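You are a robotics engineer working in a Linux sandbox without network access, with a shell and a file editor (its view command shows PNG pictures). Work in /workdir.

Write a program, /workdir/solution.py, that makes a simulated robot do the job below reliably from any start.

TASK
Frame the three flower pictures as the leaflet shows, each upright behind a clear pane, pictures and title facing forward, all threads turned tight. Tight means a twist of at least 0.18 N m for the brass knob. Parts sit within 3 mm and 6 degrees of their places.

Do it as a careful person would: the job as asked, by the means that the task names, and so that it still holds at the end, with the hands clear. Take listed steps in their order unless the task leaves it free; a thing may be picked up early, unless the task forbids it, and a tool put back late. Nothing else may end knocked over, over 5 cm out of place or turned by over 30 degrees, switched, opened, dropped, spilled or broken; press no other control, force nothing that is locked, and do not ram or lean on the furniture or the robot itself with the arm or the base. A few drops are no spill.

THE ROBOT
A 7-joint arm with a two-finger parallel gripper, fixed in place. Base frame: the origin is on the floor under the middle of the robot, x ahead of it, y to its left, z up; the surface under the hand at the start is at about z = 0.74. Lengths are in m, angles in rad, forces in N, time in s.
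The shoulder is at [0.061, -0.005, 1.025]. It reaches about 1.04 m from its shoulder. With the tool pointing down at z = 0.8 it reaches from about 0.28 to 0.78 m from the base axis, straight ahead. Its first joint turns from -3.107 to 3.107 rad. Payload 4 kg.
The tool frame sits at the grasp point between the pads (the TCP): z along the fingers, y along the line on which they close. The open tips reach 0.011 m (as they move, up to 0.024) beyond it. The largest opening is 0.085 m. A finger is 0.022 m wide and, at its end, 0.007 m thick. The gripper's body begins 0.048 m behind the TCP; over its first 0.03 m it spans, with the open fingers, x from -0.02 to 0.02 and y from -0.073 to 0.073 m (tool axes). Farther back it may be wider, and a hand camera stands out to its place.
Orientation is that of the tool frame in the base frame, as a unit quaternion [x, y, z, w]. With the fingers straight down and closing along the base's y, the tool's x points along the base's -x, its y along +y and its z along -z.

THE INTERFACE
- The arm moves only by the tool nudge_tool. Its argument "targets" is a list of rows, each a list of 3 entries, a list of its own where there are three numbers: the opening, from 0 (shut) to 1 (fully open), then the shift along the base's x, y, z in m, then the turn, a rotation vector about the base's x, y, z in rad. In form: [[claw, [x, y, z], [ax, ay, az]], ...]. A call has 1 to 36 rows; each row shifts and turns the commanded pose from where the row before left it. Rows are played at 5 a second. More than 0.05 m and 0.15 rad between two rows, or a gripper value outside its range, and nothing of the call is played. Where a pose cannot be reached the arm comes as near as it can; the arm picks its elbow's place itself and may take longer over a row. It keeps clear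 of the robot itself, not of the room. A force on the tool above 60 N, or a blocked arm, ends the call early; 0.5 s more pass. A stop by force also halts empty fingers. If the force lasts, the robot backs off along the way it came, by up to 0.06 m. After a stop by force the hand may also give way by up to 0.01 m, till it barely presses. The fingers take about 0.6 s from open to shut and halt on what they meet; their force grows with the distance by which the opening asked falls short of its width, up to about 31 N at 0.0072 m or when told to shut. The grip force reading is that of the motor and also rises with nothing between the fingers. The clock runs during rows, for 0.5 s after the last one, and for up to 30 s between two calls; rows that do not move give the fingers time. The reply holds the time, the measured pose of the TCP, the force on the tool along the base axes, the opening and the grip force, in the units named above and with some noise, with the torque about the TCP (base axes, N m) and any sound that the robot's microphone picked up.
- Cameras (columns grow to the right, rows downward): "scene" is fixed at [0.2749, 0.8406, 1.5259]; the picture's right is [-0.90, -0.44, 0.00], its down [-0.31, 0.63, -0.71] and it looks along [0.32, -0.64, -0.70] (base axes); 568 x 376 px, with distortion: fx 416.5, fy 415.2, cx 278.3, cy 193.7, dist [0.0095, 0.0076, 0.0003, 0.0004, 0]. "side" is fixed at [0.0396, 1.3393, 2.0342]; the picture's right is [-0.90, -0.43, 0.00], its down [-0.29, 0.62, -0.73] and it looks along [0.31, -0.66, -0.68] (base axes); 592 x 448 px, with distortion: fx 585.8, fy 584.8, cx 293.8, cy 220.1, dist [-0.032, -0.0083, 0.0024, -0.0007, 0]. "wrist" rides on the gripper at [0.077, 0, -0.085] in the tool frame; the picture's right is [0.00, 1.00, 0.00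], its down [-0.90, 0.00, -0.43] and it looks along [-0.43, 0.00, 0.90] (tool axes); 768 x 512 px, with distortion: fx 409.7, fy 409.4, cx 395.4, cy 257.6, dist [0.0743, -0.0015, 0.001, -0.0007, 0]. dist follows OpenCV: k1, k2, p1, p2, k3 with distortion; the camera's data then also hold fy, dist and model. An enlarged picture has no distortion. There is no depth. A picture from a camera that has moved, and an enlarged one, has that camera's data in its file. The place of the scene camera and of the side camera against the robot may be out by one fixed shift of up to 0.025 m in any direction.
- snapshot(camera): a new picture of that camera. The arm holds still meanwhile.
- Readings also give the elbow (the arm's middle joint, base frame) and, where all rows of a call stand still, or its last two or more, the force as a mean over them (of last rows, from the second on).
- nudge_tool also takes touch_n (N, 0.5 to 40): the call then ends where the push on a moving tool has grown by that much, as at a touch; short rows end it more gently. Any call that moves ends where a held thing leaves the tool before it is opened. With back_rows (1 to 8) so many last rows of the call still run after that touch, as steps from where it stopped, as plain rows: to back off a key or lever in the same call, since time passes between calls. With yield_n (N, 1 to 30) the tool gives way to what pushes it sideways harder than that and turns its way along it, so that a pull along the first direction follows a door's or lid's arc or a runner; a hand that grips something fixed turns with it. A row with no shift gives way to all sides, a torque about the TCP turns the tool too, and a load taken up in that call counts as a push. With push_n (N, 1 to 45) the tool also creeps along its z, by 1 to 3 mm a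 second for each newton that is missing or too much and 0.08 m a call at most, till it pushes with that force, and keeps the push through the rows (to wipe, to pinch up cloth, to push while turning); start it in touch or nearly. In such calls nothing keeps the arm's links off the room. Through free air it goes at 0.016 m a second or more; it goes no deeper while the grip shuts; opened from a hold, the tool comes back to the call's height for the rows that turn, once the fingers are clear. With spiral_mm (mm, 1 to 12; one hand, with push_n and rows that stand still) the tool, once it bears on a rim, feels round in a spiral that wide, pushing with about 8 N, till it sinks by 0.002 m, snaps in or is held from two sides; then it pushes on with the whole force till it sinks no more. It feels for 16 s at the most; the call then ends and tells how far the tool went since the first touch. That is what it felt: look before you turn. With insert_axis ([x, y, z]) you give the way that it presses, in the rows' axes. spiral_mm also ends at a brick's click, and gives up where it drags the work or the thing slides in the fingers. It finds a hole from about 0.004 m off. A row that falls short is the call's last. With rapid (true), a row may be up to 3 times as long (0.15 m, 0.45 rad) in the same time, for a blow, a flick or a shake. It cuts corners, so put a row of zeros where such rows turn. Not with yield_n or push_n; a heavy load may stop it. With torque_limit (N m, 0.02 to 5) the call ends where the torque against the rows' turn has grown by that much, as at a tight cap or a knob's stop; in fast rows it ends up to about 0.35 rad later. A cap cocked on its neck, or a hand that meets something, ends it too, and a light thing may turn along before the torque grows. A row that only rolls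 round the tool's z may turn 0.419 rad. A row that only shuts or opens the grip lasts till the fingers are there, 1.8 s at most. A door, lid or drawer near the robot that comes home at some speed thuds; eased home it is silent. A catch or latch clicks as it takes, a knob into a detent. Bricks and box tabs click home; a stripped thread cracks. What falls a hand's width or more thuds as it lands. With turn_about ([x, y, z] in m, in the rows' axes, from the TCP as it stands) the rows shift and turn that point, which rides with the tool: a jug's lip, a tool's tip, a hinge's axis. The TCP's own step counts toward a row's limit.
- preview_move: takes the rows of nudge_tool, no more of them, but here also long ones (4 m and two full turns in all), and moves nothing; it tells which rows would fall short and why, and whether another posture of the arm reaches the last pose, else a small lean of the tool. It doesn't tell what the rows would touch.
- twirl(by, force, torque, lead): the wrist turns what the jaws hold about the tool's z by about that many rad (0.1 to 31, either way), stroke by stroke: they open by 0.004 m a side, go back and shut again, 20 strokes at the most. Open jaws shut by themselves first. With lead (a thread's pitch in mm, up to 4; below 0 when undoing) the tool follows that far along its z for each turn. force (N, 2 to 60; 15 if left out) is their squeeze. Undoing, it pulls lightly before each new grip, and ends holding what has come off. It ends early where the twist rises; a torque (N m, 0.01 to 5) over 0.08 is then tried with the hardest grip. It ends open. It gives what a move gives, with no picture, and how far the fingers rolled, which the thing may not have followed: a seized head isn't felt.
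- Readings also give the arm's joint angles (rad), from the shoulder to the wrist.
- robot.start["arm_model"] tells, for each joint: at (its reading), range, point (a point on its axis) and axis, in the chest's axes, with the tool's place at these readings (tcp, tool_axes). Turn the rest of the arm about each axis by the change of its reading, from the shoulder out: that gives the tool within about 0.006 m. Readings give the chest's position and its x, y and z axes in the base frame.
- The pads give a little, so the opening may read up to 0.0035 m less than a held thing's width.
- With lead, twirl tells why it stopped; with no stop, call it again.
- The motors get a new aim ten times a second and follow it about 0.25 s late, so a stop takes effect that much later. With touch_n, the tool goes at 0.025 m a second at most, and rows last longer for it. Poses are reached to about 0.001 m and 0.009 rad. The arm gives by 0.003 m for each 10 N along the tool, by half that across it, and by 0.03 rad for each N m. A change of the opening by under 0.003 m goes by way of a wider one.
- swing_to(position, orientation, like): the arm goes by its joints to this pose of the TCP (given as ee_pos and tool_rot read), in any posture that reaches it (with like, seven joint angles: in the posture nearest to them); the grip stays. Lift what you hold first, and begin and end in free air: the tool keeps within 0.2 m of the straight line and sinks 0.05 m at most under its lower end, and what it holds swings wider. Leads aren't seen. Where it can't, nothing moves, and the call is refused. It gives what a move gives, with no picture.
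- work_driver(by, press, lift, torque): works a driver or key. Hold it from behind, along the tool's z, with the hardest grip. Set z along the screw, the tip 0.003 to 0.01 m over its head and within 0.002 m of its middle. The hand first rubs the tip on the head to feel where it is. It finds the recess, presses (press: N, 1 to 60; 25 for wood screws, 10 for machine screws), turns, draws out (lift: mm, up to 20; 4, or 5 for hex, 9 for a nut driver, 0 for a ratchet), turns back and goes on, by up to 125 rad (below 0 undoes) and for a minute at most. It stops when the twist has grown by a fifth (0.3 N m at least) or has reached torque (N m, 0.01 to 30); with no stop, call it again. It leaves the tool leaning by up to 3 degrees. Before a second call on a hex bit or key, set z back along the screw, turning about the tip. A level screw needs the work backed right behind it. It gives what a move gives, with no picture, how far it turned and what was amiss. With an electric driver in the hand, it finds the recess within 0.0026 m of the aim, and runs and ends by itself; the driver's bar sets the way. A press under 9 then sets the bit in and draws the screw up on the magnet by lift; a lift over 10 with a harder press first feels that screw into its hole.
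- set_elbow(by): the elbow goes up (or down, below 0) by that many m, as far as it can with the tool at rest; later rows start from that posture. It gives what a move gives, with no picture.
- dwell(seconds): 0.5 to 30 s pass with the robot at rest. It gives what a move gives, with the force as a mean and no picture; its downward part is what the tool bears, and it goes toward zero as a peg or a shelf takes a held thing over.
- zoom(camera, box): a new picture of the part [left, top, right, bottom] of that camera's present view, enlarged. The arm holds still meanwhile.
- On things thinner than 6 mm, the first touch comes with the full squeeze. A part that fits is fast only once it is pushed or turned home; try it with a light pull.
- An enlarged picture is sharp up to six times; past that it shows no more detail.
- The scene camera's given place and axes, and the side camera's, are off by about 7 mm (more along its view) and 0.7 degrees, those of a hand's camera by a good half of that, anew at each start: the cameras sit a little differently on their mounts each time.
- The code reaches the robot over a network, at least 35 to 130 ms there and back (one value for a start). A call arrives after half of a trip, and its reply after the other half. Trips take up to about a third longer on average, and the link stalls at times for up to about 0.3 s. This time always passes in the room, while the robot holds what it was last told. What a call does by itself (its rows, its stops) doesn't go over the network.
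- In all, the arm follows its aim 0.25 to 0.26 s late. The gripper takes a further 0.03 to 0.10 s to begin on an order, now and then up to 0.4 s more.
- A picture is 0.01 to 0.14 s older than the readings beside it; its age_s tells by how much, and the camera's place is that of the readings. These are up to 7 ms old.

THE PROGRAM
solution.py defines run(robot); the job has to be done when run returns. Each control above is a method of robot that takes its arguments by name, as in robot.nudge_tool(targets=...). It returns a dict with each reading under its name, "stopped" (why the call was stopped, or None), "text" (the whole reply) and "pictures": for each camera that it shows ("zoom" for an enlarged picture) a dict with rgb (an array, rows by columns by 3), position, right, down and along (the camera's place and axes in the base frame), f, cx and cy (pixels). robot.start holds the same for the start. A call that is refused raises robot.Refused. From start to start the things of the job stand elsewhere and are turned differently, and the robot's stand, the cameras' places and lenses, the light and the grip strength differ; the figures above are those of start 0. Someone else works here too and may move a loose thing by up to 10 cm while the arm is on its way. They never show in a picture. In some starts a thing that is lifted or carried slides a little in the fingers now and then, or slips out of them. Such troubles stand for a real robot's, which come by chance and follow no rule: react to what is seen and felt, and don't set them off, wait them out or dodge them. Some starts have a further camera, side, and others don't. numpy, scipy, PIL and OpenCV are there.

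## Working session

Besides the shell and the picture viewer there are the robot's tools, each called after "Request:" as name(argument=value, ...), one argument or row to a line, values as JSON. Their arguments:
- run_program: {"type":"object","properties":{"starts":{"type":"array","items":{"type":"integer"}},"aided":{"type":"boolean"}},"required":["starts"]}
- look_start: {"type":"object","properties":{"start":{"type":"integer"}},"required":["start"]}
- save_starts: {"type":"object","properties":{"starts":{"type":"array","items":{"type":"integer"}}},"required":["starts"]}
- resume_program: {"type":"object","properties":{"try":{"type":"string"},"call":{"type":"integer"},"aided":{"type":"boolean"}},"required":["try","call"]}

Start 0 reads:
time: 0.0
ee_pos: [0.5248, -0.1407, 0.9963]
tool_rot: [0.0, 1.0, 0.0, 0.0]
wrist_force: [-0.9, 0.2, 0.8]
torque: [0.0, -0.03, 0.01]
opening: 0.0852
grasp_force: 0.0
joint angles: [0.173, 0.527, 0.766, 1.443, -0.368, 1.319, -2.524]
elbow: [0.2732, 0.0298, 1.3888]
chest position: [0.0001, -0.0, 1.0248]
chest axes: [[1.0, 0.0, 0.0], [0.0, 1.0, 0.0], [0.0, 0.0, 1.0]]
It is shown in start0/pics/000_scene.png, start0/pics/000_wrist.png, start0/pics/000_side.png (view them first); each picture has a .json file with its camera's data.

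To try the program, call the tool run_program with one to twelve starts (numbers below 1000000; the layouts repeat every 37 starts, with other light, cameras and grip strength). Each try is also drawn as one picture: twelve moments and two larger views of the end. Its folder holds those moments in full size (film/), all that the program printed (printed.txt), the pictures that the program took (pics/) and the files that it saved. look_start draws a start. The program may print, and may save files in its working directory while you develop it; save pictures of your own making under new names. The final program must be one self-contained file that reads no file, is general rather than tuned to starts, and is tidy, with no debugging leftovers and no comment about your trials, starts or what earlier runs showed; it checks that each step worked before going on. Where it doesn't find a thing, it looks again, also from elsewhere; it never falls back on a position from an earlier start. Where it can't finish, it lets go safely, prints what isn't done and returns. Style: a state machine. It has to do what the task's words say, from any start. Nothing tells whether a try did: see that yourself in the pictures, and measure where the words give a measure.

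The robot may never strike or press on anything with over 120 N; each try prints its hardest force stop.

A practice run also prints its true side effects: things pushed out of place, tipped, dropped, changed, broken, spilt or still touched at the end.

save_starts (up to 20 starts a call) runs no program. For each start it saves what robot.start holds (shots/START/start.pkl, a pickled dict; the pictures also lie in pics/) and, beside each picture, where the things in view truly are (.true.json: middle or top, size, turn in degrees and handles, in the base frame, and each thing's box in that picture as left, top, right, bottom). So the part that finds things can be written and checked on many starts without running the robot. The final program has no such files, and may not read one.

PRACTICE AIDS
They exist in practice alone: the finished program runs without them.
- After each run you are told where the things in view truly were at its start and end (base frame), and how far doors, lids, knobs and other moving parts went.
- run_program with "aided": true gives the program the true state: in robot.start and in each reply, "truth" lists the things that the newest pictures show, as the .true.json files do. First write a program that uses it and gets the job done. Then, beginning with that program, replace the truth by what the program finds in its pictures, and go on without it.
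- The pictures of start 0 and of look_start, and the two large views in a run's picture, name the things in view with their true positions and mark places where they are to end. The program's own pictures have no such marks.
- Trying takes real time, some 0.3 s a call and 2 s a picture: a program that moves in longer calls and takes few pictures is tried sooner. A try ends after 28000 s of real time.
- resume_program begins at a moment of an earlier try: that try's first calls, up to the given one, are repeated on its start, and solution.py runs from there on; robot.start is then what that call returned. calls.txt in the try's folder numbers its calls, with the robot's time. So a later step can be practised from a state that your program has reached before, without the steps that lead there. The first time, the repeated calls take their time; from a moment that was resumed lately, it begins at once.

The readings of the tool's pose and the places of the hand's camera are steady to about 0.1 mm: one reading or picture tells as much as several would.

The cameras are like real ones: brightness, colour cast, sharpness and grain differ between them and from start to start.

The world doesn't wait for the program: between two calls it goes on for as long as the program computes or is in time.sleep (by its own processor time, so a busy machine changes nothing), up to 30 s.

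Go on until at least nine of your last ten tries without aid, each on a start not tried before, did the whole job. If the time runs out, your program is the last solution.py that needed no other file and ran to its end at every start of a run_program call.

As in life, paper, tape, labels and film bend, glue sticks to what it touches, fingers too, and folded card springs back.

```bash
cd /workdir && ls -laR . | head -50 && cat start0/pics/*.json && nproc && free -g && python3 -c "import cv2, scipy, numpy; print(cv2.__version__, scipy.__version__, numpy.__version__)"
```

```text
.:
total 16
drwxr-xr-x  4 agent agent 4096 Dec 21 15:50 .
drwxr-xr-x 22 root  root  4096 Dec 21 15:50 ..
drwxr-xr-x  2 agent agent 4096 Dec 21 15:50 pics
drwxr-xr-x  3 agent agent 4096 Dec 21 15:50 start0

./pics:
total 8
drwxr-xr-x 2 agent agent 4096 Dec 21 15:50 .
drwxr-xr-x 4 agent agent 4096 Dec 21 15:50 ..

./start0:
total 12
drwxr-xr-x 3 agent agent 4096 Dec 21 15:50 .
drwxr-xr-x 4 agent agent 4096 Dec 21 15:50 ..
drwxr-xr-x 2 agent agent 4096 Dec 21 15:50 pics

./start0/pics:
total 1152
drwxr-xr-x 2 agent agent   4096 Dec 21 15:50 .
drwxr-xr-x 3 agent agent   4096 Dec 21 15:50 ..
-rw-r--r-- 1 agent agent    276 Jan  1  1970 000_scene.json
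-rw-r--r-- 1 agent agent 313873 Jan  1  1970 000_scene.png
-rw-r--r-- 1 agent agent    276 Jan  1  1970 000_side.json
-rw-r--r-- 1 agent agent 400674 Jan  1  1970 000_side.png
-rw-r--r-- 1 agent agent    275 Jan  1  1970 000_wrist.json
-rw-r--r-- 1 agent agent 441540 Jan  1  1970 000_wrist.png
{"position": [0.2749, 0.8406, 1.5259], "right": [-0.8961, -0.4438, 0.0], "down": [-0.3114, 0.6289, -0.7124], "along": [0.3161, -0.6384, -0.7018], "f": 416.5, "cx": 278.3, "cy": 193.7, "fy": 415.2, "dist": [0.0095, 0.0076, 0.0003, 0.0004, 0], "model": "radial", "age_s": 0.114}{"position": [0.0396, 1.3393, 2.0342], "right": [-0.9043, -0.427, 0.0], "down": [-0.2908, 0.6159, -0.7321], "along": [0.3126, -0.662, -0.6811], "f": 585.8, "cx": 293.8, "cy": 220.1, "fy": 584.8, "dist": [-0.032, -0.0083, 0.0024, -0.0007, 0], "model": "radial", "age_s": 0.081}{"position": [0.4472, -0.142, 1.0812], "right": [0.0013, 1.0, -0.0007], "down": [0.9024, -0.0009, 0.4309], "along": [0.4309, -0.0012, -0.9024], "f": 409.7, "cx": 395.4, "cy": 257.6, "fy": 409.4, "dist": [0.0743, -0.0015, 0.001, -0.0007, 0], "model": "radial", "age_s": 0.035}2
               total        used        free      shared  buff/cache   available
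Mem:               3           0           3           0           0           3
Swap:              0           0           0
4.12.0 1.16.1 2.3.5
```

View /workdir/start0/pics/000_scene.png

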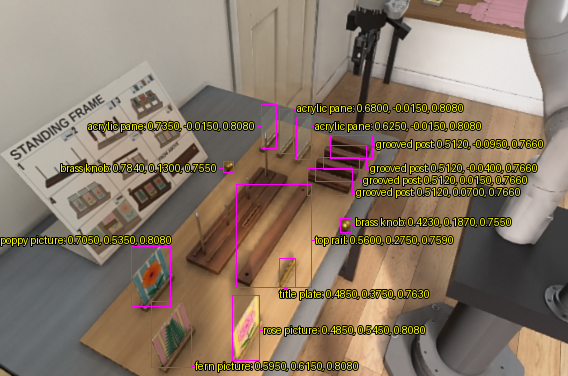

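View /workdir/start0/pics/000_wrist.png

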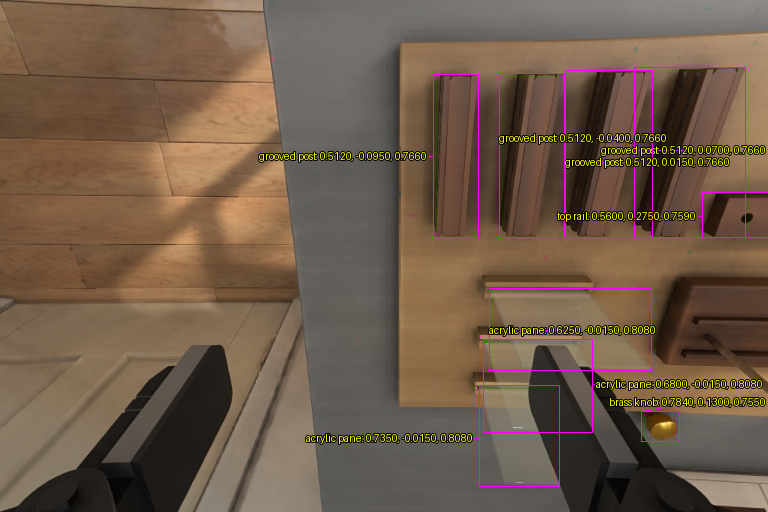

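View /workdir/start0/pics/000_side.png

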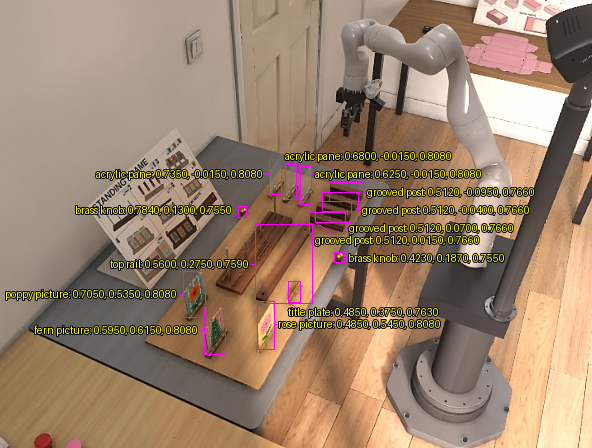

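Request:
save_starts(
  starts=[0,1,2,3,4,5,6,7,8,9,10,11,12,13,14,15,16,17,18,19],
)

```text
shots/0: start.pkl, pics/000_scene.true.json, pics/000_wrist.true.json, pics/000_side.true.json
shots/1: start.pkl, pics/000_scene.true.json, pics/000_wrist.true.json, pics/000_side.true.json
shots/2: start.pkl, pics/000_scene.true.json, pics/000_wrist.true.json, pics/000_side.true.json
shots/3: start.pkl, pics/000_scene.true.json, pics/000_wrist.true.json, pics/000_side.true.json
shots/4: start.pkl, pics/000_scene.true.json, pics/000_wrist.true.json, pics/000_side.true.json
shots/5: start.pkl, pics/000_scene.true.json, pics/000_wrist.true.json, pics/000_side.true.json
shots/6: start.pkl, pics/000_scene.true.json, pics/000_wrist.true.json, pics/000_side.true.json
shots/7: start.pkl, pics/000_scene.true.json, pics/000_wrist.true.json, pics/000_side.true.json
shots/8: start.pkl, pics/000_scene.true.json, pics/000_wrist.true.json, pics/000_side.true.json
shots/9: start.pkl, pics/000_scene.true.json, pics/000_wrist.true.json, pics/000_side.true.json
shots/10: start.pkl, pics/000_scene.true.json, pics/000_wrist.true.json, pics/000_side.true.json
shots/11: start.pkl, pics/000_scene.true.json, pics/000_wrist.true.json, pics/000_side.true.json
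shots/12: start.pkl, pics/000_scene.true.json, pics/000_wrist.true.json, pics/000_side.true.json
shots/13: start.pkl, pics/000_scene.true.json, pics/000_wrist.true.json, pics/000_side.true.json
shots/14: start.pkl, pics/000_scene.true.json, pics/000_wrist.true.json, pics/000_side.true.json
shots/15: start.pkl, pics/000_scene.true.json, pics/000_wrist.true.json, pics/000_side.true.json
shots/16: start.pkl, pics/000_scene.true.json, pics/000_wrist.true.json, pics/000_side.true.json
shots/17: start.pkl, pics/000_scene.true.json, pics/000_wrist.true.json, pics/000_side.true.json
shots/18: start.pkl, pics/000_scene.true.json, pics/000_wrist.true.json, pics/000_side.true.json
shots/19: start.pkl, pics/000_scene.true.json, pics/000_wrist.true.json, pics/000_side.true.json
```

```bash
cd /workdir && cat > solution.py <<'EOF'
import numpy as np
def run(robot):
    s = robot.start
    for k,v in s.items():
        if k!='pictures': print(k, v)
    r = robot.zoom(camera='scene', box=[0,55,210,265])
    print(r['text'])
    print({k:v for k,v in r['pictures']['zoom'].items() if k!='rgb'}, r['pictures']['zoom']['rgb'].shape)
    r = robot.zoom(camera='scene', box=[170,130,340,300])
    r = robot.zoom(camera='scene', box=[120,230,300,375])
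    r = robot.zoom(camera='scene', box=[250,90,390,230])
EOF
```

```text
(no output)
```

Request:
run_program(
  starts=[0],
  aided=true,
)

```text
start 0: the program ran to its end; ended at 0 s after 4 calls; force stops 0; side effects: none; picture: runs/002_start0/film.png
truly, at the start (base frame, m): grooved post middle [0.512, 0.07, 0.766], turned -90.0 degrees; grooved post middle [0.512, 0.015, 0.766], turned -90.0 degrees; grooved post middle [0.512, -0.04, 0.766], turned -90.0 degrees; grooved post middle [0.512, -0.095, 0.766], turned -90.0 degrees; fern picture middle [0.595, 0.615, 0.808], turned -90.0 degrees; acrylic pane middle [0.625, -0.015, 0.808], turned -90.0 degrees; rose picture middle [0.485, 0.545, 0.808], turned -90.0 degrees; acrylic pane middle [0.68, -0.015, 0.808], turned -90.0 degrees; poppy picture middle [0.705, 0.535, 0.808], turned -90.0 degrees; acrylic pane middle [0.735, -0.015, 0.808], turned -90.0 degrees; top rail middle [0.56, 0.275, 0.759], turned -90.0 degrees; title plate middle [0.485, 0.375, 0.763], turned -90.0 degrees; brass knob middle [0.423, 0.187, 0.755], turned -68.0 degrees; brass knob middle [0.784, 0.13, 0.755], turned -32.0 degrees
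truly, at the end (base frame, m): grooved post middle [0.512, 0.07, 0.766], turned -90.0 degrees; grooved post middle [0.512, 0.015, 0.766], turned -90.0 degrees; grooved post middle [0.512, -0.04, 0.766], turned -90.0 degrees; grooved post middle [0.512, -0.095, 0.766], turned -90.0 degrees; fern picture middle [0.595, 0.615, 0.808], turned -90.0 degrees; acrylic pane middle [0.625, -0.015, 0.808], turned -90.0 degrees; rose picture middle [0.485, 0.545, 0.808], turned -90.0 degrees; acrylic pane middle [0.68, -0.015, 0.808], turned -90.0 degrees; poppy picture middle [0.705, 0.535, 0.808], turned -90.0 degrees; acrylic pane middle [0.735, -0.015, 0.808], turned -90.0 degrees; top rail middle [0.56, 0.275, 0.759], turned -90.0 degrees; title plate middle [0.485, 0.375, 0.763], turned -90.0 degrees; brass knob middle [0.423, 0.187, 0.755], turned -68.0 degrees; brass knob middle [0.784, 0.13, 0.755], turned -32.0 degrees
e': 'fern picture', 'centre': [0.595, 0.615, 0.808], 'size': [0.081, 0.003, 0.112], 'yaw': -90.0, 'tilt': 0, 'foot_top_z': [0.752, 0.864]}, {'name': 'acrylic pane', 'centre': [0.625, -0.015, 0.808], 'size': [0.081, 0.003, 0.112], 'yaw': -90.0, 'tilt': 0, 'foot_top_z': [0.752, 0.864]}, {'name': 'rose picture', 'centre': [0.485, 0.545, 0.808], 'size': [0.081, 0.003, 0.112], 'yaw': -90.0, 'tilt': 0, 'foot_top_z': [0.752, 0.864]}, {'name': 'acrylic pane', 'centre': [0.68, -0.015, 0.808], 'size': [0.081, 0.003, 0.112], 'yaw': -90.0, 'tilt': 0, 'foot_top_z': [0.752, 0.864]}, {'name': 'poppy picture', 'centre': [0.705, 0.535, 0.808], 'size': [0.081, 0.003, 0.112], 'yaw': -90.0, 'tilt': 0, 'foot_top_z': [0.752, 0.864]}, {'name': 'acrylic pane', 'centre': [0.735, -0.015, 0.808], 'size': [0.081, 0.003, 0.112], 'yaw': -90.0, 'tilt': 0, 'foot_top_z': [0.752, 0.864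]}, {'name': 'top rail', 'centre': [0.56, 0.275, 0.759], 'size': [0.324, 0.032, 0.014], 'yaw': -90.0, 'tilt': 0, 'foot_top_z': [0.752, 0.766]}, {'name': 'title plate', 'centre': [0.485, 0.375, 0.763], 'size': [0.07, 0.003, 0.022], 'yaw': -90.0, 'tilt': 0, 'foot_top_z': [0.752, 0.774]}, {'name': 'brass knob', 'centre': [0.423, 0.187, 0.755], 'size': [0.026, 0.026, 0.03], 'yaw': -68.0, 'tilt': 0, 'foot_top_z': [0.74, 0.77]}, {'name': 'brass knob', 'centre': [0.784, 0.13, 0.755], 'size': [0.026, 0.026, 0.03], 'yaw': -32.0, 'tilt': 0, 'foot_top_z': [0.74, 0.77]}]
arm_model {'at': [0.17226, 0.52657, 0.76603, 1.44269, -0.36792, 1.31929, -2.52462], 'range': [[-3.05433, 3.05433], [-2.19911, 2.19911], [-3.05433, 3.05433], [0.03491, 2.53073], [-3.05433, 3.05433], [-2.04204, 2.04204], [-3.05433, 3.05433]], 'point': [[0.06, 0.0, -0.1284], [0.0609, -0.0053, 0.0], [0.1662, 0.0066, 0.1819], [0.2733, 0.0299, 0.3616], [0.4409, -0.0817, 0.3075], [0.5247, -0.141, 0.2811], [0.5248, -0.1408, 0.1137]], 'axis': [[0.0, 0.0, 1.0], [-0.1715, 0.9852, 0.0], [-0.4951, -0.0862, -0.8646], [0.4669, 0.8128, -0.3484], [-0.79, 0.5604, 0.2488], [0.5786, 0.8156, 0.0], [-0.0001, 0.0, 1.0]], 'slides': [False, False, False, False, False, False, False], 'tcp': [0.5249, -0.1408, -0.0284], 'tool_axes': [[-1.0, 0.0, -0.0001], [0.0, 1.0, 0.0], [0.0001, 0.0, -1.0]]}
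1.79 times; it has an f, cx and cy of its own
{'position': array([0.2749, 0.8406, 1.5259]), 'right': array([-0.8961, -0.4438,  0.    ]), 'down': array([-0.3114,  0.6289, -0.7124]), 'along': array([ 0.3161, -0.6384, -0.7018]), 'f': 745.3, 'cx': 524.3, 'cy': 248.6, 'age_s': 0.09} (377, 568, 3)
```

```bash
cd /workdir && ls -R runs/002_start0 && cat runs/002_start0/printed.txt | cut -c1-1500 && cat runs/002_start0/calls.txt; cat shots/0/pics/000_scene.true.json
```

```text
runs/002_start0:
calls.txt
film
film.png
pics
printed.txt
solution.py

runs/002_start0/film:
00_0s.png
01_0s.png
02_0s.png
03_0s.png
04_0s.png
05_0s.png
06_0s.png
07_0s.png
08_0s.png
09_0s.png
10_0s.png
11_0s.png

runs/002_start0/pics:
000_scene.json
000_scene.png
000_side.json
000_side.png
000_wrist.json
000_wrist.png
001_zoom.json
001_zoom.png
002_zoom.json
002_zoom.png
003_zoom.json
003_zoom.png
004_zoom.json
004_zoom.png
stopped None
text time: 0.0
ee_pos: [0.5248, -0.1407, 0.9963]
tool_rot: [0.0, 1.0, 0.0, 0.0]
wrist_force: [-0.9, 0.2, 0.8]
torque: [0.0, -0.03, 0.01]
opening: 0.0852
grasp_force: 0.0
joint angles: [0.173, 0.527, 0.766, 1.443, -0.368, 1.319, -2.524]
elbow: [0.2732, 0.0298, 1.3888]
chest position: [0.0001, -0.0, 1.0248]
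chest axes: [[1.0, 0.0, 0.0], [0.0, 1.0, 0.0], [0.0, 0.0, 1.0]]
time 0.0
ee_pos [0.5248, -0.1407, 0.9963]
tool_rot [0.0, 1.0, 0.0, 0.0]
wrist_force [-0.9, 0.2, 0.8]
torque [0.0, -0.03, 0.01]
opening 0.0852
grasp_force 0.0
joint angles [0.173, 0.527, 0.766, 1.443, -0.368, 1.319, -2.524]
elbow [0.2732, 0.0298, 1.3888]
chest position [0.0001, -0.0, 1.0248]
chest axes [[1.0, 0.0, 0.0], [0.0, 1.0, 0.0], [0.0, 0.0, 1.0]]
truth [{'name': 'grooved post', 'centre': [0.512, 0.07, 0.766], 'size': [0.022, 0.028, 0.114], 'yaw': -90.0, 'tilt': 90, 'foot_top_z': [0.752, 0.78]}, {'name': 'grooved post', 'centre': [0.512, 0.015, 0.766], 'size': [0.022, 0.028, 0.114], 'yaw': -90.0, 'tilt': 90, 'foot_top_z': [0.752, 0.78]}, {'name': 'grooved post', 'centre': [0.512, -0.04, 0.766], 'size': [0.022, 0.028, 0.114], 'yaw': -90.0, 'tilt': 90, 'foot_top_z': [0.752, 0.78]}, {'name': 'grooved post', 'centre': [0.512, -0.095, 0.766], 'size': [0.022, 0.028, 0.114], 'yaw': -90.0, 'tilt': 90, 'foot_top_z': [0.752, 0.78]}, {'name': 'fern picture', 'centre': [0.595, 0.615, 0.808], 'size': [0.081, 0.003, 0.112], 'yaw': -90.0, 'tilt': 0, 'foot_top_z': [0.752, 0.864]}, {'name': 'acrylic pane', 'centre': [0.625, -0.015, 0.808], 'size': [0.081, 0.003, 0.112], 'yaw': -90.0, 'tilt': 0, 'foot_top_z': [0.752, 0.864]}, {'name': 'rose picture', 'centre': [0.485, 0.545, 0.808], 'size': [0.081, 0.003, 0.112], 'yaw': -90.0, 'tilt': 0, 'foot_top_z': [0.752, 0.864]}, {'name': 'acrylic pane', 'centre': [0.68, -0.015, 0.808], 'size': [0.081, 0.003, 0.112], 'yaw': -90.0, 'tilt': 0, 'foot_top_z': [0.752, 0.864]}, {'name': 'poppy picture', 'centre': [0.705, 0.535, 0.808], 'size': [0.081, 0.003, 0.112], 'yaw': -90.0, 'tilt': 0, 'foot_top_z': [0.752, 0.864]}, {'name': 'acrylic pane', 'centre': [0.735, -0.015, 0.808], 'size': [0.081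, 0.003, 0.112], 'yaw': -90.0, 'tilt': 0, 'foot_top_z': [0.752, 0.864]}, {'name': 'top rail', 'centre': [0.56, 0.
arm_model {'at': [0.17226, 0.52657, 0.76603, 1.44269, -0.36792, 1.31929, -2.52462], 'range': [[-3.05433, 3.05433], [-2.19911, 2.19911], [-3.05433, 3.05433], [0.03491, 2.53073], [-3.05433, 3.05433], [-2.04204, 2.04204], [-3.05433, 3.05433]], 'point': [[0.06, 0.0, -0.1284], [0.0609, -0.0053, 0.0], [0.1662, 0.0066, 0.1819], [0.2733, 0.0299, 0.3616], [0.4409, -0.0817, 0.3075], [0.5247, -0.141, 0.2811], [0.5248, -0.1408, 0.1137]], 'axis': [[0.0, 0.0, 1.0], [-0.1715, 0.9852, 0.0], [-0.4951, -0.0862, -0.8646], [0.4669, 0.8128, -0.3484], [-0.79, 0.5604, 0.2488], [0.5786, 0.8156, 0.0], [-0.0001, 0.0, 1.0]], 'slides': [False, False, False, False, False, False, False], 'tcp': [0.5249, -0.1408, -0.0284], 'tool_axes': [[-1.0, 0.0, -0.0001], [0.0, 1.0, 0.0], [0.0001, 0.0, -1.0]]}
1.79 times; it has an f, cx and cy of its own
{'position': array([0.2749, 0.8406, 1.5259]), 'right': array([-0.8961, -0.4438,  0.    ]), 'down': array([-0.3114,  0.6289, -0.7124]), 'along': array([ 0.3161, -0.6384, -0.7018]), 'f': 745.3, 'cx': 524.3, 'cy': 248.6, 'age_s': 0.09} (377, 568, 3)
1 0.1 s zoom
2 0.2 s zoom
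3 0.3 s zoom
4 0.4 s zoom
{"time_s": 0.0, "things": [{"name": "grooved post", "centre": [0.512, 0.07, 0.766], "size": [0.022, 0.028, 0.114], "yaw": -90.0, "tilt": 90, "foot_top_z": [0.752, 0.78], "box": [307, 168, 352, 195]}, {"name": "grooved post", "centre": [0.512, 0.015, 0.766], "size": [0.022, 0.028, 0.114], "yaw": -90.0, "tilt": 90, "foot_top_z": [0.752, 0.78], "box": [315, 157, 359, 181]}, {"name": "grooved post", "centre": [0.512, -0.04, 0.766], "size": [0.022, 0.028, 0.114], "yaw": -90.0, "tilt": 90, "foot_top_z": [0.752, 0.78], "box": [323, 145, 366, 169]}, {"name": "grooved post", "centre": [0.512, -0.095, 0.766], "size": [0.022, 0.028, 0.114], "yaw": -90.0, "tilt": 90, "foot_top_z": [0.752, 0.78], "box": [330, 135, 372, 158]}, {"name": "fern picture", "centre": [0.595, 0.615, 0.808], "size": [0.081, 0.003, 0.112], "yaw": -90.0, "tilt": 0, "foot_top_z": [0.752, 0.864], "box": [151, 301, 191, 367]}, {"name": "acrylic pane", "centre": [0.625, -0.015, 0.808], "size": [0.081, 0.003, 0.112], "yaw": -90.0, "tilt": 0, "foot_top_z": [0.752, 0.864], "box": [296, 116, 311, 159]}, {"name": "rose picture", "centre": [0.485, 0.545, 0.808], "size": [0.081, 0.003, 0.112], "yaw": -90.0, "tilt": 0, "foot_top_z": [0.752, 0.864], "box": [232, 295, 259, 360]}, {"name": "acrylic pane", "centre": [0.68, -0.015, 0.808], "size": [0.081, 0.003, 0.112], "yaw": -90.0, "tilt": 0, "foot_top_z": [0.752, 0.864], "box": [279, 109, 293, 153]}, {"name": "poppy picture", "centre": [0.705, 0.535, 0.808], "size": [0.081, 0.003, 0.112], "yaw": -90.0, "tilt": 0, "foot_top_z": [0.752, 0.864], "box": [131, 246, 170, 306]}, {"name": "acrylic pane", "centre": [0.735, -0.015, 0.808], "size": [0.081, 0.003, 0.112], "yaw": -90.0, "tilt": 0, "foot_top_z": [0.752, 0.864], "box": [261, 104, 276, 148]}, {"name":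 "top rail", "centre": [0.56, 0.275, 0.759], "size": [0.324, 0.032, 0.014], "yaw": -90.0, "tilt": 0, "foot_top_z": [0.752, 0.766], "box": [236, 184, 311, 287]}, {"name": "title plate", "centre": [0.485, 0.375, 0.763], "size": [0.07, 0.003, 0.022], "yaw": -90.0, "tilt": 0, "foot_top_z": [0.752, 0.774], "box": [279, 258, 295, 287]}, {"name": "brass knob", "centre": [0.423, 0.187, 0.755], "size": [0.026, 0.026, 0.03], "yaw": -68.0, "tilt": 0, "foot_top_z": [0.74, 0.77], "box": [340, 218, 351, 232]}, {"name": "brass knob", "centre": [0.784, 0.13, 0.755], "size": [0.026, 0.026, 0.03], "yaw": -32.0, "tilt": 0, "foot_top_z": [0.74, 0.77], "box": [223, 161, 233, 172]}]}
```

View /workdir/runs/002_start0/film.png

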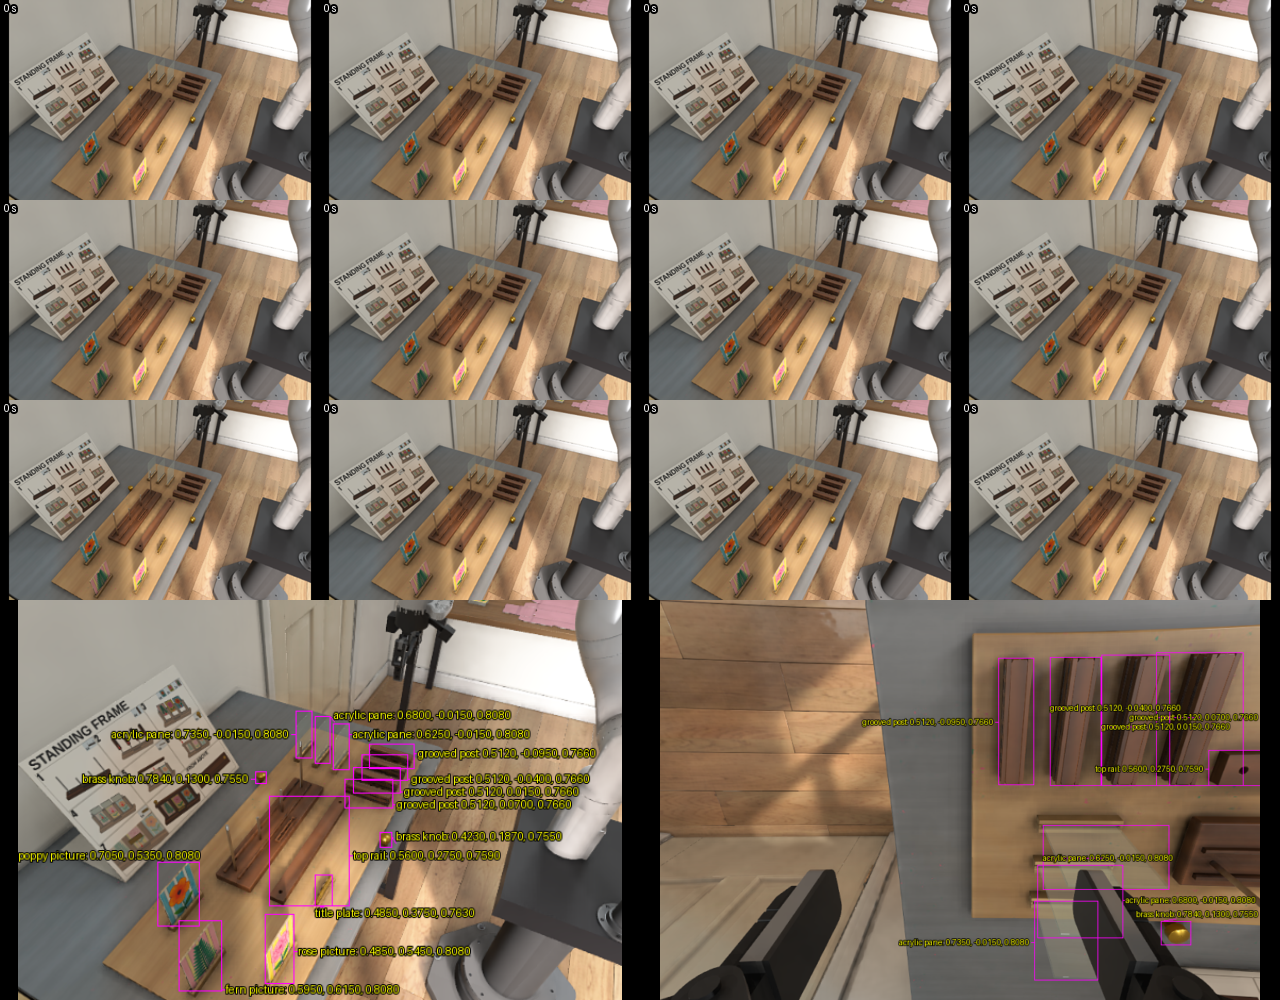

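```bash
cd /workdir && python3 -c "
from PIL import Image
ims=[Image.open(f'runs/002_start0/pics/00{i}_zoom.png') for i in range(1,5)]
W=Image.new('RGB',(568*2,377*2))
for i,m in enumerate(ims): W.paste(m,((i%2)*568,(i//2)*377))
W.resize((1704,1131),Image.LANCZOS).save('pics/z.png')
import glob
W=Image.new('RGB',(568*3,376*3))
for i in range(9):
    m=Image.open(f'shots/{i+1}/pics/000_scene.png'); print(m.size); W.paste(m.resize((568,376)),((i%3)*568,(i//3)*376))
W.save('pics/s.png')
"
```

```text
(568, 376)
(568, 376)
(568, 376)
(568, 376)
(568, 376)
(568, 376)
(568, 376)
(568, 376)
(568, 376)
```

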